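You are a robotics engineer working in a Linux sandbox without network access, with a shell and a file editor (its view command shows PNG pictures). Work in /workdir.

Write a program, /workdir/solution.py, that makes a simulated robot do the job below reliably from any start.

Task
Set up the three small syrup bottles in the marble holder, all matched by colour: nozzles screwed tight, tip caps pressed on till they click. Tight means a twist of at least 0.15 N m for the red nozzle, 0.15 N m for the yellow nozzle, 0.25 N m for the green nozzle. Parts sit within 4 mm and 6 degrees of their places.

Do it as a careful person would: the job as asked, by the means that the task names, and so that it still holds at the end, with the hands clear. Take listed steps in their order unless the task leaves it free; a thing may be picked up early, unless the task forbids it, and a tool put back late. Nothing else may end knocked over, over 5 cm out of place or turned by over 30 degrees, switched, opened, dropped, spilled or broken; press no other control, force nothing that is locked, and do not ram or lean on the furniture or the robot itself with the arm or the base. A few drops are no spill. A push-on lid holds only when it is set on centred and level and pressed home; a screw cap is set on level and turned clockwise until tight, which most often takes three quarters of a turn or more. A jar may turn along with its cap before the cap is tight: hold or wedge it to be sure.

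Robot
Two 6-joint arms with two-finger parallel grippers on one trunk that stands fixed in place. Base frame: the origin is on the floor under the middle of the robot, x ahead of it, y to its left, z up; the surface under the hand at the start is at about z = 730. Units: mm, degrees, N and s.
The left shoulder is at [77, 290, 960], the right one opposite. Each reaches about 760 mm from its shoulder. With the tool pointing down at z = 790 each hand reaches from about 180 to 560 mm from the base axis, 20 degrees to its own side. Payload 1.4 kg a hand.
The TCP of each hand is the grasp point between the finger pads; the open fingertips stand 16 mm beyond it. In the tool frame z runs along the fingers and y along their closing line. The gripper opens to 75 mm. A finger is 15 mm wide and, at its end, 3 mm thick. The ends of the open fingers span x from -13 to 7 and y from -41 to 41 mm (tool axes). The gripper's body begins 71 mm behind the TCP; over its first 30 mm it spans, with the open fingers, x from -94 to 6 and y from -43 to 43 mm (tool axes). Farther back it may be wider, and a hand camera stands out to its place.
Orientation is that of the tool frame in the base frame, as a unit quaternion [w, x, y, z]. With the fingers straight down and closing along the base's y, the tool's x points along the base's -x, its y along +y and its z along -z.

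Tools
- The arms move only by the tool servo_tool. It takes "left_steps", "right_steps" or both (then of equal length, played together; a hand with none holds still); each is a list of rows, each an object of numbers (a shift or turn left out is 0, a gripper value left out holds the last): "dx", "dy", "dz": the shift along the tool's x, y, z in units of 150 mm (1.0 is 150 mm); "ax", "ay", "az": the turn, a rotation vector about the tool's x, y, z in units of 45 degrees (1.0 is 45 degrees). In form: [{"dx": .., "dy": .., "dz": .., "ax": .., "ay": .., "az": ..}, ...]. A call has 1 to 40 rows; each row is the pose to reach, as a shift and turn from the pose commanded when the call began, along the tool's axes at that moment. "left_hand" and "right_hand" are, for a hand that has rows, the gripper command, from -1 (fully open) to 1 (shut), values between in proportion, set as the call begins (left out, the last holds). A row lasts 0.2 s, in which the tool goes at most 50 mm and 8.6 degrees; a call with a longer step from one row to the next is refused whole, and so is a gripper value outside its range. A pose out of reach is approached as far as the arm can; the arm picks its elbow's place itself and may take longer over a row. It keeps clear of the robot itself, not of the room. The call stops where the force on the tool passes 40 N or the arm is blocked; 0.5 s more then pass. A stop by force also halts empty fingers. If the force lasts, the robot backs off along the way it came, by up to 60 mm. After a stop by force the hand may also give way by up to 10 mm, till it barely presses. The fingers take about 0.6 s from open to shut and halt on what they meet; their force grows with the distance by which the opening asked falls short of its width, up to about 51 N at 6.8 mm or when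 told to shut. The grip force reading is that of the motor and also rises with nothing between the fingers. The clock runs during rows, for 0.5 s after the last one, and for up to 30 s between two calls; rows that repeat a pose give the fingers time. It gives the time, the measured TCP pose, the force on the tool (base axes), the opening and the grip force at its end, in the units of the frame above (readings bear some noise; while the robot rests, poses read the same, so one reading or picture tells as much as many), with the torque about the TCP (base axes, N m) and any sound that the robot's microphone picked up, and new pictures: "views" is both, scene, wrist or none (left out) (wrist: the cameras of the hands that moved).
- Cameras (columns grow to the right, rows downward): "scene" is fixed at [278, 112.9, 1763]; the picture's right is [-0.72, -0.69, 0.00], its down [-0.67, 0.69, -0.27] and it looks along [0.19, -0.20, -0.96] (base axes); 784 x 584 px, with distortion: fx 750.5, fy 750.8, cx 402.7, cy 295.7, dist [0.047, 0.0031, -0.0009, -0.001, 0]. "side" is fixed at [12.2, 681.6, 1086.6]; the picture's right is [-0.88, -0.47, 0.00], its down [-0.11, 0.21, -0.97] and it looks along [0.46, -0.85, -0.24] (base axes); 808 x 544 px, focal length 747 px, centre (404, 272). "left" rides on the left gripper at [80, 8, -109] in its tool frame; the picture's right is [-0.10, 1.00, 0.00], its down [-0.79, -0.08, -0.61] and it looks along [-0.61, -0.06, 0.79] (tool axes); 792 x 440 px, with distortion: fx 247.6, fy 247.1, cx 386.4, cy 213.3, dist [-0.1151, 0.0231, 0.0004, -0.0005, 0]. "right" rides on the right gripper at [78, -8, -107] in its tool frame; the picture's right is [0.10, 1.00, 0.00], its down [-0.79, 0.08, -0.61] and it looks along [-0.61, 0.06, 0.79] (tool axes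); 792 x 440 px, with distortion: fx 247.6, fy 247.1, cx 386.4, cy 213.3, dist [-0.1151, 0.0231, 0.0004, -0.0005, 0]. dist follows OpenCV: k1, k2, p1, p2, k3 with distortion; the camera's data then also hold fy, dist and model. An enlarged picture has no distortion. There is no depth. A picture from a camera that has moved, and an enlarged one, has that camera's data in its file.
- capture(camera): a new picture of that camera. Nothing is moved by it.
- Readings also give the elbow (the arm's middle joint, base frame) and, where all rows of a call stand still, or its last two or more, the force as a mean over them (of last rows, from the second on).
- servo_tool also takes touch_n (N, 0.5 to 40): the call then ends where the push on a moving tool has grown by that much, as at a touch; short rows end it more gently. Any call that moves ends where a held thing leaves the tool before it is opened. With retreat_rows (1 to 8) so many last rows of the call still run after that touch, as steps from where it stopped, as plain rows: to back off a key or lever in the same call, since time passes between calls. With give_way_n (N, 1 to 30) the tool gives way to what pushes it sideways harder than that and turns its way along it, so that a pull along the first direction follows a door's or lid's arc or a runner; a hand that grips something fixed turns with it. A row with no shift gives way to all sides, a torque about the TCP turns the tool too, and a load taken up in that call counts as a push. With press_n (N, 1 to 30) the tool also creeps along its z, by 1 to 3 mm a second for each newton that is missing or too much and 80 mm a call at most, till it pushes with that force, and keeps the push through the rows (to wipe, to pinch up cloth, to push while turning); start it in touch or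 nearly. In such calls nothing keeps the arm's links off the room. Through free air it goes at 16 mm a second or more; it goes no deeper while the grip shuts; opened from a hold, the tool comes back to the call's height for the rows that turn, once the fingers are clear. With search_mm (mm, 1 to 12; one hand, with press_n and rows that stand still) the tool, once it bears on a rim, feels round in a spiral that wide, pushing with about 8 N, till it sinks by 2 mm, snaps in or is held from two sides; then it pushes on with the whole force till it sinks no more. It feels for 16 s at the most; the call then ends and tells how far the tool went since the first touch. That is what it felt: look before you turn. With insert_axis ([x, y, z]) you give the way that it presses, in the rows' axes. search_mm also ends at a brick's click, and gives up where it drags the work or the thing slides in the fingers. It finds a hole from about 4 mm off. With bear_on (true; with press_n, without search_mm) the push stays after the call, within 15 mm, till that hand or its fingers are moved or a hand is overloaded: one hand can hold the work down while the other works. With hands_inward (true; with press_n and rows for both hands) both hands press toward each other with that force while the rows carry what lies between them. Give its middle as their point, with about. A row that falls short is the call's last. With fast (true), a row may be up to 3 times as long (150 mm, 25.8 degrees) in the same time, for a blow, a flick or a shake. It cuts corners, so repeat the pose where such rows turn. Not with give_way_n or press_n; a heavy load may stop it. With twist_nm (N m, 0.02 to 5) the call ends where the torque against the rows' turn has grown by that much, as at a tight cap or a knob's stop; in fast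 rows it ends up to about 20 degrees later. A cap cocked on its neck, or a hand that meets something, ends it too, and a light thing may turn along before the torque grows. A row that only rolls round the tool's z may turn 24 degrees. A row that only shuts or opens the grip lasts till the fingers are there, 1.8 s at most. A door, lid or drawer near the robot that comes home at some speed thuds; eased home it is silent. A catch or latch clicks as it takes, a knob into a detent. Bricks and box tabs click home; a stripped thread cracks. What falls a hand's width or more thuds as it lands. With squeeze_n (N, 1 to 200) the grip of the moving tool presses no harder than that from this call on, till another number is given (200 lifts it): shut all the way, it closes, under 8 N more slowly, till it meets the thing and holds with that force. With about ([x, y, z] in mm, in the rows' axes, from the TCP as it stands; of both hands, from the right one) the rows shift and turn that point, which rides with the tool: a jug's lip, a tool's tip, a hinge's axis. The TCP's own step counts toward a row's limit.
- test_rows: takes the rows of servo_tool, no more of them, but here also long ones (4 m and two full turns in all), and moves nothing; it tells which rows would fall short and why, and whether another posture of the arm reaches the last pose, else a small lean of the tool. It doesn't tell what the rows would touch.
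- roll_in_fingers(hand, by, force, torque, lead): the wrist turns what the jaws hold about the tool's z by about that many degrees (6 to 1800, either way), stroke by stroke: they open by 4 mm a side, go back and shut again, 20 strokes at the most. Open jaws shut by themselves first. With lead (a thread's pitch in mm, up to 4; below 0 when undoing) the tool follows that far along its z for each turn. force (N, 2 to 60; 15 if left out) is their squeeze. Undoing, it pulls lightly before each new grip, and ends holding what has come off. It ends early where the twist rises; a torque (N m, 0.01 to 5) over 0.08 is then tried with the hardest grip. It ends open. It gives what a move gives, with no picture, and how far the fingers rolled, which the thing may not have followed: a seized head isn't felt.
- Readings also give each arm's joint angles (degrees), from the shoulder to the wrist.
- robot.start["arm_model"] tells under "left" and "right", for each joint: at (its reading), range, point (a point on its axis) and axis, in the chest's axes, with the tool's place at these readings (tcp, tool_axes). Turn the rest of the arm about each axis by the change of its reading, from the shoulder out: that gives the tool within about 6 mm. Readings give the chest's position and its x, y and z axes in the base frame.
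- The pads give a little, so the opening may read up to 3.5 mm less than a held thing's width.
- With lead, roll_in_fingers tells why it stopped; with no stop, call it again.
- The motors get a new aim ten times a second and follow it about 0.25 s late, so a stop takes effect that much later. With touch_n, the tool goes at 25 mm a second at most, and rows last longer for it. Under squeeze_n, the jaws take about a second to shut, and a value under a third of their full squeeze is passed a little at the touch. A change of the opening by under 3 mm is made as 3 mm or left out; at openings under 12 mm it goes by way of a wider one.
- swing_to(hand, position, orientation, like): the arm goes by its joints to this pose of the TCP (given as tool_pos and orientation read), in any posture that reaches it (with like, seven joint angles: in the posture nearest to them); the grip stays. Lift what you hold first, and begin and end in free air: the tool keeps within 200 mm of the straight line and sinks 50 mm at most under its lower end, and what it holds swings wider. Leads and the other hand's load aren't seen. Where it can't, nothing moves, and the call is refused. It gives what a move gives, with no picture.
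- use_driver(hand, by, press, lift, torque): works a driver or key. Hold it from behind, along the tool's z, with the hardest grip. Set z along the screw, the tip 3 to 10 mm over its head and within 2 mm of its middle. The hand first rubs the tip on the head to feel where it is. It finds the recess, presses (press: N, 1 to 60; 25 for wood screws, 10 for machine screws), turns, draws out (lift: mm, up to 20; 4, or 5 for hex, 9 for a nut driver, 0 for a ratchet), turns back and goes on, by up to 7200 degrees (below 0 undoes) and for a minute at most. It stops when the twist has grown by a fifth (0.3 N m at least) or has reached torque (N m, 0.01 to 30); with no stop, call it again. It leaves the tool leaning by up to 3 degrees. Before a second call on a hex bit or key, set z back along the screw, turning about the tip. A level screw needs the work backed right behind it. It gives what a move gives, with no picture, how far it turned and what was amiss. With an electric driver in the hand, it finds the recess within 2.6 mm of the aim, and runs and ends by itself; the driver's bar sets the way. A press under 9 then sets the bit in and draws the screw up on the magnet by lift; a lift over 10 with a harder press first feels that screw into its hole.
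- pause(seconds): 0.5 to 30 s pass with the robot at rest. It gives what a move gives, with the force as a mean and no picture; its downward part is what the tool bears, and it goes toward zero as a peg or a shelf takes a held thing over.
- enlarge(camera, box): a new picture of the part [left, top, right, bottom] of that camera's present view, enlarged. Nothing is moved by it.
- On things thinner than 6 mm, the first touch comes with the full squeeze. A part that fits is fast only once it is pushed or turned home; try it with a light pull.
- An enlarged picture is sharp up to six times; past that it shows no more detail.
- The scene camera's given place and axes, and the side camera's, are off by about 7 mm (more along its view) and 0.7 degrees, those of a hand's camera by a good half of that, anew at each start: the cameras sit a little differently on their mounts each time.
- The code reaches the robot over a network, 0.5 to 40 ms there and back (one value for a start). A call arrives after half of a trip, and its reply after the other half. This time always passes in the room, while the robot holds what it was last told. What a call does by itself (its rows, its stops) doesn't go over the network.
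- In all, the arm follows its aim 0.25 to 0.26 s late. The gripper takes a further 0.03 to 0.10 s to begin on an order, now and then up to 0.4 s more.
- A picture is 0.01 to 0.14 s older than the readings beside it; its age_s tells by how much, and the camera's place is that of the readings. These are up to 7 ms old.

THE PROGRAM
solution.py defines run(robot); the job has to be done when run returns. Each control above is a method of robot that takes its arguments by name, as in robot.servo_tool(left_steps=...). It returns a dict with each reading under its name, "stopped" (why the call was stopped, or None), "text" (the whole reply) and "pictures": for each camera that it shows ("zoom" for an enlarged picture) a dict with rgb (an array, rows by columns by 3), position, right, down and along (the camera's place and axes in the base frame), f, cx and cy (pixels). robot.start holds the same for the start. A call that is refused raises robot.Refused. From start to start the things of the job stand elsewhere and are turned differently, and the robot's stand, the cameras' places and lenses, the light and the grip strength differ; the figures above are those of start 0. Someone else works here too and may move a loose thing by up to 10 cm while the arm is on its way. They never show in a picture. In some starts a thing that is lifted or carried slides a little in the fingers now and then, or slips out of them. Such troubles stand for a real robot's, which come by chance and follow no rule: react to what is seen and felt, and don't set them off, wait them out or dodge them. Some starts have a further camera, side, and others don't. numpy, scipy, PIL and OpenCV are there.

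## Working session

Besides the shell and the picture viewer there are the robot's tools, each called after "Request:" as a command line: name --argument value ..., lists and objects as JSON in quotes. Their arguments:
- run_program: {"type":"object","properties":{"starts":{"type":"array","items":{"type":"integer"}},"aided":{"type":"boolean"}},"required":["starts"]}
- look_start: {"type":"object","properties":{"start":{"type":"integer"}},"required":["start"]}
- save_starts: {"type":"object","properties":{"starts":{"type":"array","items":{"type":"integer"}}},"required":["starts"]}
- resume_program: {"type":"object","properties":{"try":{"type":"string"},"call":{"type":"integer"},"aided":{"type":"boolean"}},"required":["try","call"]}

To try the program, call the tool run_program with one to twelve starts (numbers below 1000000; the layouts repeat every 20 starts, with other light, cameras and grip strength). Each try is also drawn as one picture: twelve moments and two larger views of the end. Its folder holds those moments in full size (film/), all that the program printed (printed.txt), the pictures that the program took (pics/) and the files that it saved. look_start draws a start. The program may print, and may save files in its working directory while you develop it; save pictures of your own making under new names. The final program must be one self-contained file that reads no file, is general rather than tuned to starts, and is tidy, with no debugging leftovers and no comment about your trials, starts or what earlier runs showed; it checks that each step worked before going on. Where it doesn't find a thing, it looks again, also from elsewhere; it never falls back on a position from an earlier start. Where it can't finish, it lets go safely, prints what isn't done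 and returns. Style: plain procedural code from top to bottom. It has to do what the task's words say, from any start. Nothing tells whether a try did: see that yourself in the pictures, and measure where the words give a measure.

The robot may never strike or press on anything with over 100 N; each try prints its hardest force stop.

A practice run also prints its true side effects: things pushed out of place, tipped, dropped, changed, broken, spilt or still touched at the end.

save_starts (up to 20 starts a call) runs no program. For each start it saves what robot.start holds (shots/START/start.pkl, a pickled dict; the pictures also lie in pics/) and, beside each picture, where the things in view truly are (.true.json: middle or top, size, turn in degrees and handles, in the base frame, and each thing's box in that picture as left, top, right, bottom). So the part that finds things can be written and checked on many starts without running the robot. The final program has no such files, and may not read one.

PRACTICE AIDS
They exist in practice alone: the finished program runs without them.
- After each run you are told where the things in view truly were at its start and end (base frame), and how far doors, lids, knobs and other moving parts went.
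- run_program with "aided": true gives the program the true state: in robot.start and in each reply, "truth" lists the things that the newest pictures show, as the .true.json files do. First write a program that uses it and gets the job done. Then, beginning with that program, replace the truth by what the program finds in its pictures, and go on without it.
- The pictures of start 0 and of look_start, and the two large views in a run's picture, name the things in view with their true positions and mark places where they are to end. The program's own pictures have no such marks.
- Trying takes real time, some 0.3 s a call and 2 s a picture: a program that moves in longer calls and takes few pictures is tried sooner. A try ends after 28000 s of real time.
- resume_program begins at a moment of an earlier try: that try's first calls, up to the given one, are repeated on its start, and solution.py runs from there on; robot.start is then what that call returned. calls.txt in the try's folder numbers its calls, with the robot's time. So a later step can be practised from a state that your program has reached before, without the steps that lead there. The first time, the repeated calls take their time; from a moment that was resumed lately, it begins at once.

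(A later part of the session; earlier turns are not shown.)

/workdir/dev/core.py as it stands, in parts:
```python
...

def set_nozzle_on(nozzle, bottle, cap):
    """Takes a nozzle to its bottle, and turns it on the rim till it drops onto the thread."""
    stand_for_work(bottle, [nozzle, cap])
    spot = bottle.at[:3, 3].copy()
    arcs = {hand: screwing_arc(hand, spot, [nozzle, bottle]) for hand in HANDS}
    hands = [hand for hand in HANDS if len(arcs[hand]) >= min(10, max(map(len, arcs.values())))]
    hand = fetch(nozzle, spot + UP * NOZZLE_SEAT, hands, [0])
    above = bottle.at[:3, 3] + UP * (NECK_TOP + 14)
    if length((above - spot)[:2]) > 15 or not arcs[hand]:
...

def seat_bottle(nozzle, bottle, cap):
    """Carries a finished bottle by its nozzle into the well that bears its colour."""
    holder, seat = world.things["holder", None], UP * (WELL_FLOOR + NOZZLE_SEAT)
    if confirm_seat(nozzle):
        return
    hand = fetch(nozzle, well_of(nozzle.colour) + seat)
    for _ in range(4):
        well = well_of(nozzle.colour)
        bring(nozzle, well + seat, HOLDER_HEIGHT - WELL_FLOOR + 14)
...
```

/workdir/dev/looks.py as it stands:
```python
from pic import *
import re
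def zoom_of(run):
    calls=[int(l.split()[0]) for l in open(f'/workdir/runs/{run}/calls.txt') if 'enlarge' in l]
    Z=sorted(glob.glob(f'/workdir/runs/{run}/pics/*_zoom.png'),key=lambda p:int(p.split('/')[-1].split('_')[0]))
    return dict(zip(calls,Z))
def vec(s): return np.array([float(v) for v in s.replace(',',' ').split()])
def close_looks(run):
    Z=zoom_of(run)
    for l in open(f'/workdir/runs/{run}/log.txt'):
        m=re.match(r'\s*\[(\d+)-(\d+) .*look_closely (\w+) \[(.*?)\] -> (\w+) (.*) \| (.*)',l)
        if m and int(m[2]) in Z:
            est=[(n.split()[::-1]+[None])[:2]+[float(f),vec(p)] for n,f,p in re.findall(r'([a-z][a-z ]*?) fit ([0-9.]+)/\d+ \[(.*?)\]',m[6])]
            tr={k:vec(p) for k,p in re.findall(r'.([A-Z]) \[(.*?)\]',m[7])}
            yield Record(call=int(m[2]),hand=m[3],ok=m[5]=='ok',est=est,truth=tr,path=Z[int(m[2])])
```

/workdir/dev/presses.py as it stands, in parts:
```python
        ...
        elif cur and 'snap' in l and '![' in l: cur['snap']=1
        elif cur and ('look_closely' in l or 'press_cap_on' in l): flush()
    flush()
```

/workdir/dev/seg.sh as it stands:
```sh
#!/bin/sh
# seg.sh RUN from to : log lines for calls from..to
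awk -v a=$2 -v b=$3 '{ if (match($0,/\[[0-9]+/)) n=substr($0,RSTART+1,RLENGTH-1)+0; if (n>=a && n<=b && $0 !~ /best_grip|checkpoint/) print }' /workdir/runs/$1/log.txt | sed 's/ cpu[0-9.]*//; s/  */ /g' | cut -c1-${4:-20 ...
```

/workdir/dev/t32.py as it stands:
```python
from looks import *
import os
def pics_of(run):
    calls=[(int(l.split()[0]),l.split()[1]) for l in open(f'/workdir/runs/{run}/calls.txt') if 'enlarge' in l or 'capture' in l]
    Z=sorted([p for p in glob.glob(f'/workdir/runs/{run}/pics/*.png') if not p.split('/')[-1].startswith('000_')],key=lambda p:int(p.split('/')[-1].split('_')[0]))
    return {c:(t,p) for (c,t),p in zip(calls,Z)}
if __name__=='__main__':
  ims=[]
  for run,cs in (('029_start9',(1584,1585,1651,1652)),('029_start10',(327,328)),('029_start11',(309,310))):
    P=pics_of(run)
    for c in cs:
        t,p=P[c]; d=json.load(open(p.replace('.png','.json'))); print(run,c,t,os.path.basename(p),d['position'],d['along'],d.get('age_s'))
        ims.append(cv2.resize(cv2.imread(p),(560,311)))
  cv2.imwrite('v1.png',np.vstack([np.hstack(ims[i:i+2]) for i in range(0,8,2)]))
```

Request:
run_program --starts '[2,5,6,7]' --aided true

```text
start 2: the program ran to its end; ended at 1417 s after 963 calls; force stops 0; side effects: none; picture: runs/031_start2/film.png
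truly, at the start (base frame, mm): syrup holder middle [565.0, 0.0, 748.0], turned 95.0 degrees; small hibiscus syrup bottle middle [426.0, 118.0, 790.0], turned 60.0 degrees; small tea syrup bottle middle [526.0, 290.0, 790.0], turned -151.0 degrees; small mint syrup bottle middle [592.0, 169.0, 790.0], turned 98.0 degrees; red nozzle middle [423.0, -166.0, 749.0], turned 61.0 degrees; red tip cap middle [312.0, -287.0, 737.0], turned 177.0 degrees; yellow nozzle middle [378.0, -274.0, 749.0], turned -163.0 degrees; yellow tip cap middle [636.0, -243.0, 737.0], turned -83.0 degrees; green nozzle middle [458.0, -235.0, 749.0], turned -47.0 degrees; green tip cap middle [587.0, -197.0, 737.0], turned -28.0 degrees; timer pillar middle [384.0, 405.0, 787.0], turned -90.0 degrees; timer pillar middle [384.0, 335.0, 787.0], turned -90.0 degrees; thumb nut middle [312.0, 420.0, 738.0], turned -90.0 degrees; thumb nut middle [312.0, 345.0, 738.0], turned -90.0 degrees; peg board middle [384.0, 370.0, 747.0], turned -90.0 degrees; little cup middle [377.0, -455.0, 755.0], turned -90.0 degrees
truly, at the end (base frame, mm): syrup holder middle [565.0, 0.0, 748.0], turned 95.0 degrees; small hibiscus syrup bottle middle [572.0, -74.0, 798.0], turned -69.0 degrees; small tea syrup bottle middle [566.0, 1.0, 798.0], turned 161.0 degrees; small mint syrup bottle middle [559.0, 75.0, 798.0], turned 7.0 degrees; red nozzle middle [572.0, -74.0, 865.0], turned -83.0 degrees; red tip cap middle [572.0, -74.0, 882.0], turned -60.0 degrees; yellow nozzle middle [566.0, 1.0, 865.0], turned 116.0 degrees; yellow tip cap middle [566.0, 1.0, 882.0], turned 147.0 degrees; green nozzle middle [559.0, 75.0, 865.0], turned -171.0 degrees; green tip cap middle [559.0, 75.0, 882.0], turned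 -159.0 degrees; timer pillar middle [384.0, 405.0, 787.0], turned -90.0 degrees; little cup middle [377.0, -455.0, 755.0], turned -90.0 degrees; thumb nut middle [312.0, 420.0, 738.0], turned -90.0 degrees; infuser basket middle [324.0, -535.0, 757.0], turned -90.0 degrees; timer pillar middle [384.0, 335.0, 787.0], turned -90.0 degrees; thumb nut middle [312.0, 345.0, 738.0], turned -90.0 degrees

start 5: the program ran to its end; ended at 1365 s after 887 calls; force stops 0; side effects: none; picture: runs/031_start5/film.png
truly, at the start (base frame, mm): syrup holder middle [639.0, -3.0, 748.0], turned -105.0 degrees; small hibiscus syrup bottle middle [444.0, 160.0, 790.0], turned 31.0 degrees; small tea syrup bottle middle [434.0, 260.0, 790.0], turned 36.0 degrees; small mint syrup bottle middle [574.0, 170.0, 790.0], turned -24.0 degrees; red nozzle middle [501.0, -313.0, 749.0], turned -119.0 degrees; red tip cap middle [431.0, -147.0, 737.0], turned 128.0 degrees; yellow nozzle middle [472.0, -88.0, 749.0], turned 111.0 degrees; yellow tip cap middle [621.0, -212.0, 737.0], turned -58.0 degrees; green nozzle middle [486.0, -229.0, 749.0], turned 71.0 degrees; green tip cap middle [685.0, -188.0, 737.0], turned -119.0 degrees; little cup middle [427.0, -455.0, 755.0], turned -90.0 degrees; timer pillar middle [434.0, 335.0, 787.0], turned -90.0 degrees; thumb nut middle [362.0, 345.0, 738.0], turned -90.0 degrees; infuser basket middle [374.0, -535.0, 757.0], turned -90.0 degrees; timer pillar middle [434.0, 405.0, 787.0], turned -90.0 degrees; peg board middle [434.0, 370.0, 747.0], turned -90.0 degrees
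truly, at the end (base frame, mm): syrup holder middle [639.0, -3.0, 748.0], turned -105.0 degrees; small hibiscus syrup bottle middle [659.0, 69.0, 798.0], turned -58.0 degrees; small tea syrup bottle middle [640.0, -3.0, 798.0], turned -26.0 degrees; small mint syrup bottle middle [620.0, -74.0, 798.0], turned -84.0 degrees; red nozzle middle [659.0, 69.0, 865.0], turned 124.0 degrees; red tip cap middle [659.0, 69.0, 882.0], turned -76.0 degrees; yellow nozzle middle [640.0, -3.0, 865.0], turned 15.0 degrees; yellow tip cap middle [640.0, -3.0, 882.0], turned 128.0 degrees; green nozzle middle [620.0, -74.0, 865.0], turned -21.0 degrees; green tip cap middle [620.0, -74.0, 882.0], turned -146.0 degrees; timer pillar middle [434.0, 405.0, 787.0], turned -90.0 degrees; thumb nut middle [362.0, 420.0, 738.0], turned -90.0 degrees; infuser basket middle [374.0, -535.0, 757.0], turned -90.0 degrees; little cup middle [427.0, -455.0, 755.0], turned -90.0 degrees; thumb nut middle [362.0, 345.0, 738.0], turned -90.0 degrees; timer pillar middle [434.0, 335.0, 787.0], turned -90.0 degrees

start 6: the program ran to its end; ended at 1610 s after 1058 calls; force stops 0; side effects: none; picture: runs/031_start6/film.png
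truly, at the start (base frame, mm): syrup holder middle [508.0, 10.0, 748.0], turned -10.0 degrees; small hibiscus syrup bottle middle [348.0, 212.0, 790.0], turned 154.0 degrees; small tea syrup bottle middle [456.0, 365.0, 790.0], turned -108.0 degrees; small mint syrup bottle middle [480.0, 233.0, 790.0], turned -93.0 degrees; red nozzle middle [505.0, -231.0, 749.0], turned 93.0 degrees; red tip cap middle [398.0, -135.0, 737.0], turned -170.0 degrees; yellow nozzle middle [324.0, -137.0, 749.0], turned -170.0 degrees; yellow tip cap middle [461.0, -145.0, 737.0], turned 2.0 degrees; green nozzle middle [316.0, 13.0, 749.0], turned 151.0 degrees; green tip cap middle [591.0, -127.0, 737.0], turned 169.0 degrees; timer pillar middle [384.0, 455.0, 787.0], turned -90.0 degrees; timer pillar middle [384.0, 385.0, 787.0], turned -90.0 degrees; thumb nut middle [312.0, 470.0, 738.0], turned -90.0 degrees; thumb nut middle [312.0, 395.0, 738.0], turned -90.0 degrees; peg board middle [384.0, 420.0, 747.0], turned -90.0 degrees; timer base middle [452.0, 620.0, 793.0], turned -90.0 degrees
truly, at the end (base frame, mm): syrup holder middle [508.0, 10.0, 748.0], turned -10.0 degrees; small hibiscus syrup bottle middle [436.0, 22.0, 798.0], turned 148.0 degrees; small tea syrup bottle middle [337.0, -93.0, 790.0], turned -102.0 degrees; small mint syrup bottle middle [582.0, -3.0, 798.0], turned 156.0 degrees; red nozzle middle [436.0, 22.0, 865.0], turned 59.0 degrees; red tip cap middle [436.0, 22.0, 882.0], turned -23.0 degrees; yellow nozzle middle [337.0, -93.0, 857.0], turned -104.0 degrees; yellow tip cap middle [337.0, -93.0, 874.0], turned -102.0 degrees; green nozzle middle [582.0, -3.0, 865.0], turned 77.0 degrees; green tip cap middle [582.0, -3.0, 882.0],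 turned -79.0 degrees; timer pillar middle [384.0, 455.0, 787.0], turned -90.0 degrees; timer pillar middle [384.0, 385.0, 787.0], turned -90.0 degrees; thumb nut middle [312.0, 470.0, 738.0], turned -90.0 degrees; thumb nut middle [312.0, 395.0, 738.0], turned -90.0 degrees; peg board middle [384.0, 420.0, 747.0], turned -90.0 degrees; little cup middle [377.0, -405.0, 755.0], turned -90.0 degrees

start 7: the program ran to its end; ended at 1431 s after 963 calls; force stops 0; side effects: none; picture: runs/031_start7/film.png
truly, at the start (base frame, mm): syrup holder middle [538.0, 36.0, 748.0], turned -173.0 degrees; small hibiscus syrup bottle middle [362.0, 148.0, 790.0], turned 134.0 degrees; small tea syrup bottle middle [505.0, 343.0, 790.0], turned 30.0 degrees; small mint syrup bottle middle [513.0, 213.0, 790.0], turned 153.0 degrees; red nozzle middle [467.0, -198.0, 749.0], turned 45.0 degrees; red tip cap middle [392.0, -194.0, 737.0], turned 87.0 degrees; yellow nozzle middle [535.0, -177.0, 749.0], turned 175.0 degrees; yellow tip cap middle [607.0, -61.0, 737.0], turned 69.0 degrees; green nozzle middle [472.0, -94.0, 749.0], turned -75.0 degrees; green tip cap middle [681.0, -142.0, 737.0], turned -16.0 degrees; timer pillar middle [434.0, 435.0, 787.0], turned -90.0 degrees; timer pillar middle [434.0, 505.0, 787.0], turned -90.0 degrees; thumb nut middle [362.0, 445.0, 738.0], turned -90.0 degrees; thumb nut middle [362.0, 520.0, 738.0], turned -90.0 degrees; peg board middle [434.0, 470.0, 747.0], turned -90.0 degrees; little cup middle [427.0, -355.0, 755.0], turned -90.0 degrees
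truly, at the end (base frame, mm): syrup holder middle [538.0, 36.0, 748.0], turned -173.0 degrees; small hibiscus syrup bottle middle [612.0, 45.0, 798.0], turned 99.0 degrees; small tea syrup bottle middle [539.0, 37.0, 798.0], turned -8.0 degrees; small mint syrup bottle middle [464.0, 26.0, 798.0], turned 83.0 degrees; red nozzle middle [612.0, 45.0, 865.0], turned -23.0 degrees; red tip cap middle [612.0, 45.0, 882.0], turned 61.0 degrees; yellow nozzle middle [539.0, 37.0, 865.0], turned 40.0 degrees; yellow tip cap middle [539.0, 37.0, 882.0], turned 50.0 degrees; green nozzle middle [464.0, 26.0, 865.0], turned -179.0 degrees; green tip cap middle [464.0, 26.0, 882.0], turned -137.0 degrees; infuser basket middle [374.0, -435.0, 757.0], turned -90.0 degrees; timer pillar middle [434.0, 435.0, 787.0], turned -90.0 degrees; timer pillar middle [434.0, 505.0, 787.0], turned -90.0 degrees; thumb nut middle [362.0, 445.0, 738.0], turned -90.0 degrees; thumb nut middle [362.0, 520.0, 738.0], turned -90.0 degrees; little teapot middle [417.0, -530.0, 771.0], turned 0.0 degrees
```

```bash
cd /workdir/runs; for r in 031_*; do echo "== $r"; grep -n "Setback\|Done\|Not done\|ABORT\|stopped:.*left the" $r/log.txt | cut -c1-200; grep -E "^\[[0-9]+-[0-9]+ t[0-9]+ cpu[0-9.]+\] (set_nozzle_on|tighten|press_cap_on|seat_bottle|back_out|look_again|find)" $r/log.txt | awk '{printf "%s %s %s %s; ", $1,$2,$4,$5} END {print ""}' | sed 's/set_nozzle_on/N/g; s/press_cap_on/C/g; s/seat_bottle/S/g; s/tighten/T/g'; done; cd ../dev; timeout 100 python presses.py 031_start2 031_start5 031_start6 031_start7 | cut -c1-200; grep -h "along\|pinch" ../runs/031_*/log.txt | cut -c1-60
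```

```text
== 031_start2
271:Setback: the green bottle isn't seen where it should be
393:Done: all three bottles are set up in the holder.
[0-32 t71 find_everything ->; [32-141 t220 N red; [141-267 t400 T red; [267-341 t489 C red; [341-380 t539 S red; [380-439 t636 N yellow; [439-542 t786 T yellow; [542-610 t880 C yellow; [610-645 t928 S yellow; [645-654 t944 N green; [654-662 t956 back_out ->; [662-696 t1025 look_again ->; [696-750 t1109 N green; [750-862 t1272 T green; [862-924 t1357 C green; [924-957 t1409 S green; 
== 031_start5
302:Setback: the green cap is out of reach
381:Done: all three bottles are set up in the holder.
[0-32 t75 find_everything ->; [32-92 t183 N red; [92-205 t344 T red; [205-257 t413 C red; [257-289 t468 S red; [289-344 t556 N yellow; [344-447 t708 T yellow; [447-514 t804 C yellow; [514-554 t863 S yellow; [554-612 t951 N green; [612-729 t1111 T green; [729-739 t1133 C green; [739-747 t1146 back_out ->; [747-781 t1215 look_again ->; [781-848 t1311 C green; [848-882 t1359 S green; 
== 031_start6
23:Setback: the green bottle isn't seen where it should be
184:Setback: the right hand was stopped on its way: out of reach
195:Setback: the right hand was stopped on its way: out of reach
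412:ABORTED
[0-32 t71 find_everything ->; [32-73 t170 N green; [73-88 t196 back_out ->; [88-122 t265 look_again ->; [122-212 t367 N green; [212-340 t545 T green; [340-405 t627 C green; [405-439 t675 S green; [439-496 t773 N yellow; [496-503 t791 T yellow; [503-512 t806 back_out ->; [512-546 t875 look_again ->; [546-551 t888 T yellow; [551-560 t903 back_out ->; [560-594 t970 look_again ->; [594-649 t1065 N red; [649-745 t1188 T red; [745-790 t1244 C red; [790-824 t1296 S red; [824-960 t1496 T yellow; [960-1057 t1610 C yellow; 
== 031_start7
135:   [304] servo_tool {} stopped: stopped in row 9 (right hand): the held thing left the tool; the commanded pose is now the measured one
138:Setback: the right hand was stopped on its way: stopped in row 9 (right hand): the held thing left the tool; the commanded pose is now the measured one
414:Done: all three bottles are set up in the holder.
[0-33 t73 find_everything ->; [33-85 t172 N red; [85-198 t323 T red; [198-286 t432 C red; [286-304 t467 S red; [304-313 t479 back_out ->; [313-348 t550 look_again ->; [348-378 t599 S red; [378-434 t694 N yellow; [434-547 t845 T yellow; [547-644 t969 C yellow; [644-679 t1029 S yellow; [679-733 t1121 N green; [733-855 t1282 T green; [855-920 t1375 C green; [920-957 t1422 S green; 
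start2 323 red r t35 steps 16 SNAP | first d(2,-1,30) t0/0 | last lag 46 Fz 10 gap 12.6 d(1,0,17) t1/1
start2 593 yellow r t35 steps 15 SNAP | first d(-1,1,30) t0/1 | last lag 48 Fz 9 gap 12.6 d(0,0,17) t1/2
start2 908 green r t-5 steps 14 SNAP | first d(-1,1,35) t0/6 | last lag 38 Fz 7 gap 12.6 d(0,1,17) t1/4
start5 239 red r t35 steps 16 SNAP | first d(0,-2,30) t0/1 | last lag 50 Fz 10 gap 12.5 d(0,0,17) t1/1
start5 496 yellow r t25 steps 16 SNAP | first d(-1,1,30) t0/1 | last lag 53 Fz 11 gap 12.5 d(0,0,17) t1/1
start5 831 green r t35 steps 15 SNAP | first d(-1,1,31) t0/1 | last lag 46 Fz 10 gap 12.5 d(0,0,17) t1/2
start6 389 green r t35 steps 14 SNAP | first d(1,-1,32) t0/1 | last lag 38 Fz 7 gap 12.7 d(0,0,17) t1/2
start6 775 red r t35 steps 13 SNAP | first d(1,-1,31) t0/1 | last lag 34 Fz 10 gap 12.4 d(0,-1,17) t1/2
start6 1006 yellow r t-10 steps 6 no   | first d(-1,1,33) t0/4 | last lag 14 Fz 2 gap 12.5 d(3,2,29) t0/4
start6 1025 yellow r t-10 steps 6 no   | first d(-1,3,31) t0/5 | last lag 16 Fz 4 gap 12.5 d(0,4,29) t2/4
start6 1042 yellow r t-10 steps 13 SNAP | first d(0,1,32) t0/5 | last lag 34 Fz 9 gap 12.5 d(-1,0,17) t2/3
start7 238 red l t35 steps 41 SNAP | first d(1,1,32) t0/1 | last lag 53 Fz 10 gap 12.5 d(0,0,17) t0/1
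start7 613 yellow r t-10 steps 5 no   | first d(1,0,32) t0/1 | last lag 15 Fz 4 gap 12.5 d(2,0,29) t0/3
start7 628 yellow r t-10 steps 14 SNAP | first d(0,-1,32) t0/1 | last lag 39 Fz 10 gap 12.5 d(0,-1,17) t1/3
start7 905 green r t-10 steps 13 SNAP | first d(0,0,32) t0/5 | last lag 35 Fz 7 gap 12.3 d(0,1,17) t1/4
  *[313] sighted fit 0.90 along -5.3 q7 78 red cap [361.3 -4
  *[585] sighted fit 0.89 along -3.9 q7 -79 yellow cap [373.
  *[903] sighted fit 0.70 along -7.9 q7 -5 green cap [426.3 
  *[231] sighted fit 1.00 along -3.4 q7 93 red cap [355.7 -3
  *[487] sighted fit 1.00 along -3.3 q7 -64 yellow cap [369.
  *[825] sighted fit 0.67 along -4.7 q7 -86 green cap [359.6
  *[381] sighted fit 0.67 along -2.2 q7 77 green cap [ 389.4
  *[768] sighted fit 0.95 along -3.1 q7 89 red cap [295.  -7
  *[1000] sighted fit 0.83 along -8.9 q7 -16 yellow cap [393
  *[1017] sighted fit 0.79 along -9.1 q7 -23 yellow cap [389
  *[1036] sighted fit 0.84 along -9.0 q7 -23 yellow cap [387
  *[231] sighted fit 0.83 along 3.5 q7 88 red cap [399.7 -47
 [264-269 t418 cpu0.0] pinch_higher red cap [349.9 -63.1 877
  *[269] pinched higher q7 97 red cap [349.7 -63.7 880.1] ti
  *[605] sighted fit 0.78 along -6.0 q7 -15 yellow cap [395.
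  *[623] sighted fit 0.80 along -6.1 q7 -13 yellow cap [394.
  *[900] sighted fit 0.64 along -7.3 q7 -13 green cap [388.2
```

```bash
cd /workdir; sh dev/seg.sh 031_start5 32 290 175 | grep -v "press lag" | sed 's/ F \[[^]]*\]//; s/ tilt [0-9.]*//' | head -120
```

```text
 [32-32 t75] hole_evidence [10] red cap -> -0.45 
 [32-32 t75] hole_evidence [10] yellow cap -> -0.37 
 [32-32 t75] hole_evidence [10] green cap -> 0.14 
 [32-32 t75] best_work_spot red bottle ['red nozzle', 'red cap'] -> [380. 0. 730.] 
 [33-36 t101] travel left [442.9 161.9 869.7] -> None 
 [38-39 t102] look_closely left ['red bottle'] -> ok red bottle fit 0.84/68 [443. 160.7 731.2] | rB [444, 160, 790] y31 t0
 [32-43 t109] take red bottle [380. 0. 731.2] -> True 
 [43-45 t114] travel left [380.9 0.1 829.9] -> None 
 [32-51 t122] move_over red bottle [380. 0. 730.] -> None 
 [51-54 t130] travel left [278.6 453.9 963.5] -> None 
 [55-57 t137] travel right [ 503.6 -309.4 796.1] -> None 
 [59-60 t138] look_closely right ['red nozzle'] -> ok red nozzle fit 0.77/62 [ 505.6 -307.6 729.9] | rN [501, -313, 749] y-119 t0
 [51-66 t148] take red nozzle [380.2 -1. 838.8] True -> True 
 [66-70 t161] travel right [378.5 -0.2 881.2] -> None 
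 [73-73 t163] seek [1] green bottle -> False 
 [73-74 t163] look_closely right ['red nozzle', 'red bottle'] -> ok red nozzle fit 0.78/32 [382.5 -1.3 872.2] red bottle fit 0.65/68 [382.7 2. 731.3] | rN [380, -3, 890] y34 t
 [74-84 t171] line_up red nozzle 0 [382.7 2. 853.3] -> None err [ 0.1 -0.2 0.1]
 *[84] lined q7 -99 red nozzle [382.6 2.2 853.2] Mz -0.05 gap 38.1 rB [380, 0, 790] y31 t0 rN [381, 0, 871] y34 t1
 *[86] turned q7 -69 red nozzle [381.2 0.3 843.4] Mz 0.06 gap 38.1 rB [379, -1, 790] y3 t1 rN [379, -1, 862] y5 t1
 *[89] ran q7 109 red nozzle [384.2 5.7 842.2] Mz 0.03 gap 38.1 rB [383, 3, 790] y-55 t1 rN [383, 2, 861] y175 t1
[32-92 t183] set_nozzle_on red nozzle red bottle red cap -> None 
 [92-95 t194] travel right [ 286.9 -451.8 962.5] -> None 
 [96-100 t207] travel left [354.8 -16.9 822.8] -> None 
 [103-104 t209] look_closely left ['red nozzle'] -> ok red nozzle fit 1.00/78 [383.4 3. 842.3] | rN [383, 4, 860] y174 t0
 [92-108 t214] steady red nozzle red cap -> left cost 14 head -142 arc 6 z 78 
 [109-112 t223] travel right [383. 4. 883.8] -> None 
 [112-114 t224] look_closely right ['red nozzle'] -> ok red nozzle fit 0.98/45 [384.8 6.1 842.6] | rN [384, 4, 860] y174 t0
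 [115-117 t226] look_closely right ['red nozzle'] -> ok red nozzle fit 0.98/49 [385. 6.3 842.9] | rN [384, 4, 860] y174 t0
 *[119] stroke q7 -13 red nozzle [385.7 6.6 842.6] Mz 0.04 gap 37.8 rB [384, 4, 790] y-55 t1 rN [383, 5, 860] y125 t1
 [122-124 t236] look_closely right ['red nozzle'] -> ok red nozzle fit 1.00/50 [384.6 7.1 843.1] | rN [383, 5, 860] y125 t1
 *[127] stroke q7 -13 red nozzle [385.3 6.5 842.7] Mz 0.04 gap 37.8 rB [384, 4, 790] y-55 t1 rN [384, 5, 860] y76 t1
 [130-133 t248] look_closely right ['red nozzle'] -> ok red nozzle fit 1.00/50 [385. 7.3 842.8] | rN [384, 5, 860] y76 t1
 *[137] stroke q7 -13 red nozzle [384.2 7.5 843.1] Mz 0.05 gap 37.8 rB [384, 4, 790] y-55 t1 rN [383, 5, 860] y27 t1
 [140-143 t261] look_closely right ['red nozzle'] -> ok red nozzle fit 0.98/48 [384.7 7.4 842.2] | rN [383, 5, 859] y27 t1
 *[146] stroke q7 -14 red nozzle [385.4 7.7 841.9] Mz 0.06 gap 37.8 rB [384, 4, 790] y-56 t1 rN [384, 5, 859] y-22 t1
 [149-152 t273] look_closely right ['red nozzle'] -> ok red nozzle fit 0.96/48 [385.2 7.8 842.1] | rN [384, 5, 859] y-22 t1
 *[155] stroke q7 -14 red nozzle [385.4 7.9 842. ] Mz 0.09 gap 37.8 rB [384, 4, 790] y-56 t1 rN [384, 6, 859] y-71 t1
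 [158-161 t285] look_closely right ['red nozzle'] -> ok red nozzle fit 0.96/48 [385.1 8. 841.7] | rN [384, 6, 859] y-71 t1
 *[163] stroke q7 -13 red nozzle [384.8 7.4 841.1] Mz 0.06 gap 37.8 rB [384, 5, 790] y-56 t1 rN [384, 6, 858] y-120 t1
 [166-169 t296] look_closely right ['red nozzle'] -> ok red nozzle fit 0.98/48 [385.3 8.1 841.1] | rN [384, 6, 858] y-120 t1
 *[171] stroke q7 -13 red nozzle [386.1 7.6 841.4] Mz 0.05 gap 37.8 rB [384, 5, 790] y-56 t1 rN [384, 6, 858] y-169 t1
 [174-176 t305] look_closely right ['red nozzle'] -> ok red nozzle fit 0.96/50 [385.5 8.4 840.8] | rN [384, 6, 858] y-169 t1
 *[179] stroke q7 -14 red nozzle [386.6 7.6 841.3] Mz 0.16 gap 37.4 rB [385, 5, 790] y-56 t1 rN [385, 6, 858] y142 t1
 [182-185 t317] look_closely right ['red nozzle'] -> ok red nozzle fit 0.96/49 [386. 8.5 840.5] | rN [385, 6, 858] y142 t1
 [189] servo_tool {'twist_nm': 0.15} stopped: stopped in row 3 (right hand): the torque grew by the amount asked; the commanded pose is now the measured one
 *[189] stroke q7 -54 red nozzle [386.3 9.4 840.2] Mz -0.15 gap 37.8 rB [384, 4, 790] y-56 t1 rN [384, 6, 857] y137 t1
 *[190] step 0.14 q7 -53 red nozzle [386.4 9.3 839.9] Mz 0.14 gap 37.8 rB [384, 5, 790] y-56 t1 rN [385, 6, 857] y136 t1
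 *[191] step 0.26 q7 -51 red nozzle [386.7 9. 839.9] Mz 0.25 gap 37.8 rB [384, 5, 790] y-56 t1 rN [385, 6, 857] y134 t1
 *[192] step 0.24 q7 -49 red nozzle [386.7 9. 839.9] Mz 0.24 gap 37.8 rB [384, 5, 790] y-56 t1 rN [385, 6, 857] y132 t1
 *[193] step 0.27 q7 -47 red nozzle [386.9 9.1 839.9] Mz 0.26 gap 37.8 rB [384, 5, 790] y-56 t1 rN [385, 6, 857] y129 t1
 *[194] step 0.28 q7 -44 red nozzle [387. 9.4 840. ] Mz 0.27 gap 37.8 rB [384, 5, 790] y-56 t1 rN [385, 6, 857] y127 t1
 *[195] step 0.40 q7 -42 red nozzle [387. 9.2 839.8] Mz 0.40 gap 37.8 rB [384, 4, 790] y-56 t1 rN [385, 6, 857] y125 t1
 *[196] step 0.60 q7 -42 red nozzle [387. 9.3 840. ] Mz 0.60 gap 37.8 rB [384, 4, 790] y-57 t1 rN [385, 6, 857] y124 t1
 [199-202 t340] travel right [ 286.9 -451.8 962.5] -> None 
[92-205 t344] tighten red nozzle red bottle red cap -> None 
 [205-209 t358] travel left [278.6 453.9 963.5] -> None 
 [210-213 t369] travel right [ 437.6 -151.8 795. ] -> None 
 [214-215 t369] look_closely right ['red cap'] -> ok red cap fit 0.88/66 [ 433.2 -142.4 736.1] | rC [431, -147, 737] y128 t90
 [215-215 t369] hole_evidence [1] red cap -> -3.48 
 [216-218 t377] travel right [ 410.7 -114. 787.5] -> None 
 [219-220 t377] look_closely right ['red cap'] -> ok red cap fit 0.79/66 [ 432.6 -143.2 735.8] | rC [431, -147, 737] y128 t90
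 [220-220 t377] hole_evidence [1] red cap -> 3.543655 
 [205-224 t381] take red cap [387. 9.3 873.6] True -> True 
 *[224] fetched q7 87 red cap [ 429.9 -146.4 738.8] Mz -0.03 gap 12.5 rN [384, 3, 857] y124 t0 rC [429, -150, 739] y-131 t90
 [224-228 t393] travel right [357. -48. 903.3] -> None 
 [230-231 t393] look_closely right ['red nozzle'] -> ok red nozzle fit 0.98/46 [385.3 3. 838.2] | rN [384, 3, 857] y124 t0
 *[231] sighted fit 1.00 along -3.4 q7 93 red cap [355.7 -37.5 902. ] Mz -0.03 gap 12.5 rN [384, 3, 857] y124 t0 rC [354, -38, 902] y-75 t0
 [231-239 t399] line_up red cap -10 [385.3 3. 879.3] -> None err [-0.5 1.2 1.6]
 *[239] cap lined q7 101 red cap [385.8 1.8 887.7] Mz -0.01 gap 12.5 rN [384, 3, 857] y124 t0 rC [384, 1, 887] y-76 t1
 ![253] heard: snap
[205-257 t413] press_cap_on red nozzle red bottle red cap -> None 
 [257-260 t432] travel right [ 286.9 -451.8 962.5] -> None 
 [261-263 t441] travel left [344.6 3. 890.5] -> None 
 [264-265 t441] look_closely left ['red nozzle'] -> ok red nozzle fit 1.00/55 [380.7 5.4 836.6] | rN [384, 3, 857] y124 t0
 [257-270 t446] take red nozzle [656.8 72.5 845.5] True -> True 
 [270-273 t454] travel left [651.3 72.5 903.9] -> None 
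 [275-276 t455] look_closely left ['red nozzle', 'red bottle', 'holder'] -> ok red nozzle fit 0.28/32 [655. 73.8 886.6] red bottle fit 0.65/72 [652. 75.8 779.1] holder fit 0.4
 [276-282 t461] line_up red nozzle -107.6 [658.6 72.3 768.2] -> None err [ 0.1 0.8 -0. ]
 *[282] over well q7 17 red bottle [658.5 71.5 768.3] Mz 0.00 gap 38.1 rB [659, 67, 827] y-58 t1 rN [660, 66, 894] y124 t1
 *[283] in well q7 17 red bottle [659.2 72.2 753.6] Mz 0.01 gap 38.1 rB [659, 68, 811] y-58 t1 rN [659, 66, 878] y124 t1
 *[284] on floor q7 17 red bottle [659.8 71.4 740.1] Mz -0.05 gap 38.1 rB [659, 67, 798] y-58 t1 rN [660, 66, 865] y124 t1
 [287-289 t468] look_closely left ['red nozzle'] -> ok red nozzle fit 1.00/55 [655.5 71.2 847.2] | rN [659, 69, 865] y124 t0
[257-289 t468] seat_bottle red nozzle red bottle red cap -> None 
 [289-289 t468] best_work_spot yellow bottle ['yellow nozzle', 'yellow cap'] -> [380. 20. 730.] 
 [290-292 t475] travel left [428.1 257.8 869.8] -> None 
 [289-298 t480] take yellow bottle [380. 20. 731.3] -> True 
 [289-306 t494] move_over yellow bottle [380. 20. 730.] -> None 
[289-344 t556] set_nozzle_on yellow nozzle yellow bottle yellow cap -> None 
```

```bash
cd /workdir; python - <<'E'
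import re,collections
for run in ('031_start2','031_start5'):
    L=[l.split() for l in open(f'runs/{run}/calls.txt')]
    t0=0; tot=collections.Counter(); n=collections.Counter()
    for l in L:
        t=float(l[1]); k=l[3]; 
        if k=='servo_tool': k+='<1' if t-t0<1 else '<2' if t-t0<2 else '<4' if t-t0<4 else '>4'
        tot[k]+=t-t0; n[k]+=1; t0=t
    print(run,{k:(n[k],round(v)) for k,v in tot.items()})
    cpu=sum(float(m) for m in re.findall(r'^\[\d+-\d+ t\d+ cpu([\d.]+)\]',open(f'runs/{run}/log.txt').read(),re.M)); print('cpu',cpu)
E
ls -l --time-style=full-iso runs/031_start5/c*.pkl runs/031_start5/log.txt | awk '{print $7,$9}' | sort | head -30; ls -l --time-style=full-iso runs/031_start5/pics | awk '{print $7,$9}' | sed -n '2p;20p;60p;120p'
```

```text
031_start2 {'servo_tool<2': (222, 322), 'servo_tool<4': (61, 175), 'capture': (53, 2), 'servo_tool>4': (85, 570), 'enlarge': (72, 4), 'test_rows': (89, 33), 'pause': (85, 86), 'servo_tool<1': (296, 226)}
cpu 91.3
031_start5 {'servo_tool>4': (84, 573), 'servo_tool<4': (57, 155), 'servo_tool<2': (203, 301), 'capture': (50, 1), 'enlarge': (68, 3), 'test_rows': (85, 48), 'pause': (85, 86), 'servo_tool<1': (255, 197)}
cpu 103.1
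04:31:50.284248804 runs/031_start5/c1.pkl
04:34:56.464240443 runs/031_start5/c2.pkl
04:40:59.761248173 runs/031_start5/c3.pkl
04:43:08.208218359 runs/031_start5/c4.pkl
04:44:46.736213935 runs/031_start5/c5.pkl
04:47:23.512206894 runs/031_start5/c6.pkl
04:52:47.780192331 runs/031_start5/c7.pkl
04:55:53.084184010 runs/031_start5/c8.pkl
04:57:46.460178918 runs/031_start5/c9.pkl
04:59:59.337126153 runs/031_start5/c10.pkl
05:05:20.976158506 runs/031_start5/c11.pkl
05:05:48.620157265 runs/031_start5/c12.pkl
05:07:37.820152361 runs/031_start5/c13.pkl
05:10:28.704144686 runs/031_start5/c14.pkl
05:12:06.392140299 runs/031_start5/log.txt
00:00:00.000000000 000_left.json
00:00:00.000000000 021_left.json
00:00:00.000000000 180_zoom.json
00:00:00.000000000 444_zoom.json
```

```bash
cd /workdir; sh dev/seg.sh 031_start2 645 715 200 | head -24; echo; sh dev/seg.sh 031_start6 32 140 200 | head -34; echo; sh dev/seg.sh 031_start6 490 560 200 | head -30; echo; grep -n "" runs/031_start5/log.txt | sed -n 285,312p | cut -c1-200; echo;  sh dev/seg.sh 031_start7 286 360 220
```

```text
 [645-645 t928] best_work_spot green bottle ['green nozzle', 'green cap'] -> [380. 0. 730.] 
 [645-648 t936] travel right [ 277.1 -446.7 964. ] -> None 
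 [649-651 t943] travel left [579.1 156.2 864.7] -> None 
 [653-654 t944] look_closely left ['green bottle'] -> RAISED green bottle fit 0.00/0 [591.8 172.8 730.1] | gB [592, 169, 790] y98 t0
 [645-654 t944] take green bottle [380. 0. 730.1] -> RAISED 
 [645-654 t944] move_over green bottle [380. 0. 730.] -> RAISED 
[645-654 t944] set_nozzle_on green nozzle green bottle green cap -> RAISED 
Setback: the green bottle isn't seen where it should be
 [658-660 t950] travel right [ 277.1 -446.7 964. ] -> None 
 [660-662 t956] travel left [275.5 452.7 963.2] -> None 
[654-662 t956] back_out -> None 
[662-696 t1025] look_again -> None 
 [696-696 t1025] best_work_spot green bottle ['green nozzle', 'green cap'] -> [380. 0. 730.] 
 [697-699 t1034] travel left [565.2 169.4 865.5] -> None 
 [701-702 t1036] look_closely left ['green bottle'] -> ok green bottle fit 0.89/72 [585.6 167.6 730.4] | gB [592, 169, 790] y98 t0
 [696-708 t1046] take green bottle [380. 0. 730.2] -> True 
 [708-710 t1052] travel left [378.1 0.1 828.6] -> None 
 [696-716 t1057] move_over green bottle [380. 0. 730.] -> None 
[696-750 t1109] set_nozzle_on green nozzle green bottle green cap -> None 

 [32-32 t71] hole_evidence [10] red cap -> 0.31 
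 [32-32 t71] hole_evidence [10] yellow cap -> 0.28 
 [32-32 t71] hole_evidence [10] green cap -> -0.58 
 [32-32 t71] best_work_spot green bottle ['green nozzle', 'green cap'] -> [420. -60. 730.] 
 [33-35 t105] travel left [490.6 234.2 868.2] -> None 
 [37-38 t106] look_closely left ['green bottle'] -> ok green bottle fit 0.72/68 [486.1 229. 730.1] | gB [480, 233, 790] y-93 t0
 [32-44 t116] take green bottle [420. -60. 730.1] -> True 
 [44-46 t124] travel left [420.5 -59.3 824.9] -> None 
 [32-51 t130] move_over green bottle [420. -60. 730.] -> None 
 [51-53 t140] travel left [288.8 447.6 962.8] -> None 
 [54-56 t148] travel right [323.4 10.9 796.1] -> None 
 [59-60 t150] look_closely right ['green nozzle'] -> ok green nozzle fit 0.65/62 [322.1 11.5 729.6] | gN [316, 13, 749] y151 t0
 [51-65 t158] take green nozzle [420.6 -62.7 837.7] True -> True 
 [65-70 t169] travel right [420.5 -62.6 880.1] -> None 
 [72-73 t170] look_closely right ['green nozzle', 'green bottle'] -> RAISED green nozzle fit 0.94/34 [419. -60.8 868.4] green bottle fit 0.10/68 [420.6 -62.7 730.1] | gN [411, -58, 889] y-81 t1 gB [41
[32-73 t170] set_nozzle_on green nozzle green bottle green cap -> RAISED 
Setback: the green bottle isn't seen where it should be
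 [75-78 t181] travel right [322. 11.5 755.6] -> None 
 [84-86 t188] travel left [288.8 447.6 962.8] -> None 
 [86-88 t196] travel right [ 285.5 -465. 968.3] -> None 
[73-88 t196] back_out -> None 
[88-122 t265] look_again -> None 
 [122-122 t265] best_work_spot green bottle ['green nozzle', 'green cap'] -> [421.3 -61.5 730. ] 
 [123-125 t279] travel right [325. 14.7 796.2] -> None 
 [127-128 t280] look_closely right ['green nozzle'] -> ok green nozzle fit 0.76/62 [325. 14.1 729.8] | gN [318, 16, 749] y-67 t0
 [122-133 t288] take green nozzle [421.3 -61.5 837.7] True -> True 
 [133-137 t298] travel right [419.9 -60.4 881.2] -> None 
 [140-141 t300] look_closely right ['green nozzle', 'green bottle'] -> ok green nozzle fit 0.92/37 [422.7 -59. 872.6] green bottle fit 0.62/68 [424.3 -62.9 730.2] | gN [414, -56, 892] y17 t1 gB [415, 
[122-212 t367] set_nozzle_on green nozzle green bottle green cap -> None 

 *[490] turned q7 72 yellow nozzle [380.7 100.5 842. ] tilt 0.4 F [-2.7 1.5 2.6] Mz 0.05 gap 38.0 yB [375, 104, 790] y-135 t1 yN [375, 104, 862] y41 t1
 *[493] ran q7 -103 yellow nozzle [383.1 99. 840.5] tilt 1.1 F [ 0.1 -0.1 9.1] Mz 0.06 gap 38.0 yB [376, 101, 790] y-154 t1 yN [375, 101, 860] y-149 t1
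 [496-498 t779] travel left [288.8 447.6 962.8] -> None 
 ![503] right hand out of reach, approached as far as the arm can: row 15 (row 15: the arm would meet the robot's body; short by 4.0 mm and 0.0 degrees)
 [499-503 t791] travel right [347.3 108.6 822.8] -> RAISED 
 [496-503 t791] steady yellow nozzle yellow cap -> RAISED 
[496-503 t791] tighten yellow nozzle yellow bottle yellow cap -> RAISED 
Setback: the right hand was stopped on its way: out of reach
 [506-508 t795] travel left [288.8 447.6 962.8] -> None 
 [508-512 t806] travel right [ 285.5 -465. 968.3] -> None 
[503-512 t806] back_out -> None 
[512-546 t875] look_again -> None 
 ![551] right hand out of reach, approached as far as the arm can: row 15 (row 15: the arm would meet the robot's body; short by 8.0 mm and 0.0 degrees)
 [547-551 t888] travel right [348.1 108.4 822.8] -> RAISED 
 [546-551 t888] steady yellow nozzle yellow cap -> RAISED 
[546-551 t888] tighten yellow nozzle yellow bottle yellow cap -> RAISED 
Setback: the right hand was stopped on its way: out of reach
 [554-556 t892] travel left [288.8 447.6 962.8] -> None 
 [556-560 t903] travel right [ 285.5 -465. 968.3] -> None 
[551-560 t903] back_out -> None 
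[560-594 t970] look_again -> None 
END t1610 -H [508, 10, 748] y-10 t0 rN [436, 22, 865] y59 t0 yN [337, -93, 857] y-104 t0 gN [582, -3, 865] y77 t0 rB [436, 22, 798] y148 t0 yB [337, -93, 790] y-102 t0 gB [582, -3, 798] y156 t0 rC [43

285:  *[719] step 0.38 q7 -48 green nozzle [384.4  -2.  839.6] tilt 0.5 F [ 0.1  0.  -0.4] Mz 0.45 gap 37.8 gB [382, -5, 791] y-100 t2 gN [382, -3, 858] y-37 t1
286:  *[720] step 0.80 q7 -48 green nozzle [384.7  -2.3 839.3] tilt 0.9 F [-3.9 -5.7  0. ] Mz 0.87 gap 37.8 gB [382, -5, 791] y-100 t2 gN [382, -3, 858] y-37 t2
287: [723-726 t1108 cpu0.2] travel right [ 286.9 -451.8  962.5] -> None 
288:[612-729 t1111 cpu2.4] tighten green nozzle green bottle green cap -> None 
289:checkpoint c11 call 729
290: [729-729 t1111 cpu0.0] best_grip green cap [384.7  -2.3 873.6] True -> None 
291: [729-729 t1111 cpu0.1] best_grip green cap [ 420.  -220.   735.8] -> right cost 19 head -27 tilt 45 
292: [729-729 t1111 cpu0.6] best_grip green cap [384.7  -2.3 873.6] True -> right cost 16 head 63 tilt -5 
293:   [729-729 t1111 cpu0.1] best_grip green cap [ 420.  -220.   735.8] False -> right cost 19 head -27 tilt 45 
294:   [729-733 t1124 cpu0.3] travel left [278.6 453.9 963.5] -> None 
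295:   [734-736 t1132 cpu0.1] travel right [ 656.8 -165.5  781.1] -> None 
296:   [738-739 t1133 cpu0.0] look_closely right ['green cap'] -> ok green cap fit 0.76/66 [ 690.  -182.7  735.8] | gC [685, -188, 737] y-119 t90
297:   [739-739 t1133 cpu0.0] hole_evidence [1] green cap -> 0.0 
298:   [739-739 t1133 cpu0.0] best_grip green cap [ 420.  -220.   735.8] False -> None 
299:  [729-739 t1133 cpu0.7] take green cap [ 420.  -220.   735.8] -> False 
300: [729-739 t1133 cpu0.7] move_over green cap [ 420. -220.  730.] -> RAISED 
301:[729-739 t1133 cpu1.5] press_cap_on green nozzle green bottle green cap -> RAISED 
302:Setback: the green cap is out of reach
303:checkpoint c12 call 739
304: [743-745 t1140 cpu0.0] travel left [278.6 453.9 963.5] -> None 
305: [745-747 t1146 cpu0.1] travel right [ 286.9 -451.8  962.5] -> None 
306:[739-747 t1146 cpu0.2] back_out -> None 
307:[747-781 t1215 cpu1.1] look_again -> None 
308:checkpoint c13 call 781
309: [781-781 t1215 cpu0.0] best_grip green cap [381.3  -4.2 873.7] True -> None 
310: [781-781 t1215 cpu0.2] best_grip green cap [ 420.  -220.   735.8] -> right cost 40 head -29 tilt 45 
311: [781-781 t1215 cpu0.6] best_grip green cap [381.3  -4.2 873.7] True -> right cost 16 head 61 tilt -5 
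312: [781-781 t1215 cpu0.2] best_grip green cap [ 400.  -160.   735.8] -> right cost 40 head -29 tilt 45 

 [286-288 t450] travel left [277.8 457. 966. ] -> None 
 [289-291 t458] travel right [318.7 -94.4 887.8] -> None 
 [292-293 t458] look_closely right ['red nozzle'] -> ok red nozzle fit 0.96/55 [345.8 -67.4 835.7] | rN [346, -69, 857] y-21 t0
 [286-299 t463] take red nozzle [617.1 51.8 845.6] True -> True 
 [304] servo_tool {} stopped: stopped in row 9 (right hand): the held thing left the tool; the commanded pose is now the measured one
 [299-304 t467] travel right [613.7 48.3 904.6] -> RAISED 
[286-304 t467] seat_bottle red nozzle red bottle red cap -> RAISED 
Setback: the right hand was stopped on its way: stopped in row 9 (right hand): the held thing left the tool; the commanded pose is now the measured one
 [309-311 t473] travel left [277.8 457. 966. ] -> None 
 [311-313 t479] travel right [ 288.4 -449.4 965.5] -> None 
[304-313 t479] back_out -> None 
 [348-348 t550] seek [10] red nozzle -> True 
[313-348 t550] look_again -> None 
 [349-351 t572] travel left [349.7 -59.4 893.7] -> None 
 [352-353 t572] look_closely left ['red nozzle'] -> ok red nozzle fit 0.96/53 [384.5 -60.3 838.7] | rN [385, -64, 857] y-22 t0
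 [348-357 t576] take red nozzle [611.8 51.5 845.7] True -> True 
 [357-361 t584] travel left [607.6 51.5 905.5] -> None 
[348-378 t599] seat_bottle red nozzle red bottle red cap -> None 
```

```bash
cd /workdir/dev; cat > t43.py <<'E'
from t32 import *
ims=[]
for run,cs in (('031_start2',(653,654,701,702)),('031_start6',(72,73,140,141))):
    P=pics_of(run)
    for c in cs:
        im=cv2.resize(cv2.imread(P[c][1]),(660,366)); cv2.putText(im,str(c),(10,30),0,1,(0,0,255),2); ims.append(im)
cv2.imwrite('v1.png',np.vstack([np.hstack(ims[i:i+2]) for i in range(0,8,2)]))
E
timeout 100 python t43.py; grep -h "look_closely.*bottle" ../runs/031_*/log.txt | sed 's/.*-> //' | grep -o "[a-z]* bottle fit [0-9./]*" | sort | awk '{a[$1]=a[$1]" "$4} END {for (k in a) print k,a[k]}'; grep -h "look_closely.*holder" ../runs/031_*/log.txt | grep -o "holder fit [0-9./]*" | awk '{printf "%s ",$3}'
```

```text
red  0.65/68 0.65/72 0.68/68 0.69/68 0.71/68 0.71/68 0.71/68 0.72/68 0.74/68 0.74/68 0.81/68 0.81/68 0.81/72 0.84/68 0.85/72
yellow  0.66/68 0.67/72 0.68/68 0.68/68 0.68/68 0.71/68 0.72/68 0.72/68 0.76/72 0.85/72 0.87/68
green  0.00/0 0.10/68 0.53/68 0.57/68 0.59/68 0.62/68 0.62/68 0.62/68 0.71/68 0.71/68 0.72/68 0.72/72 0.74/72 0.76/72 0.81/72 0.83/72 0.89/72
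0.55/114 0.63/75 0.71/55 0.45/66 0.55/40 0.55/49 0.50/15 0.69/67 0.45/16 0.78/45 0.67/43 
```

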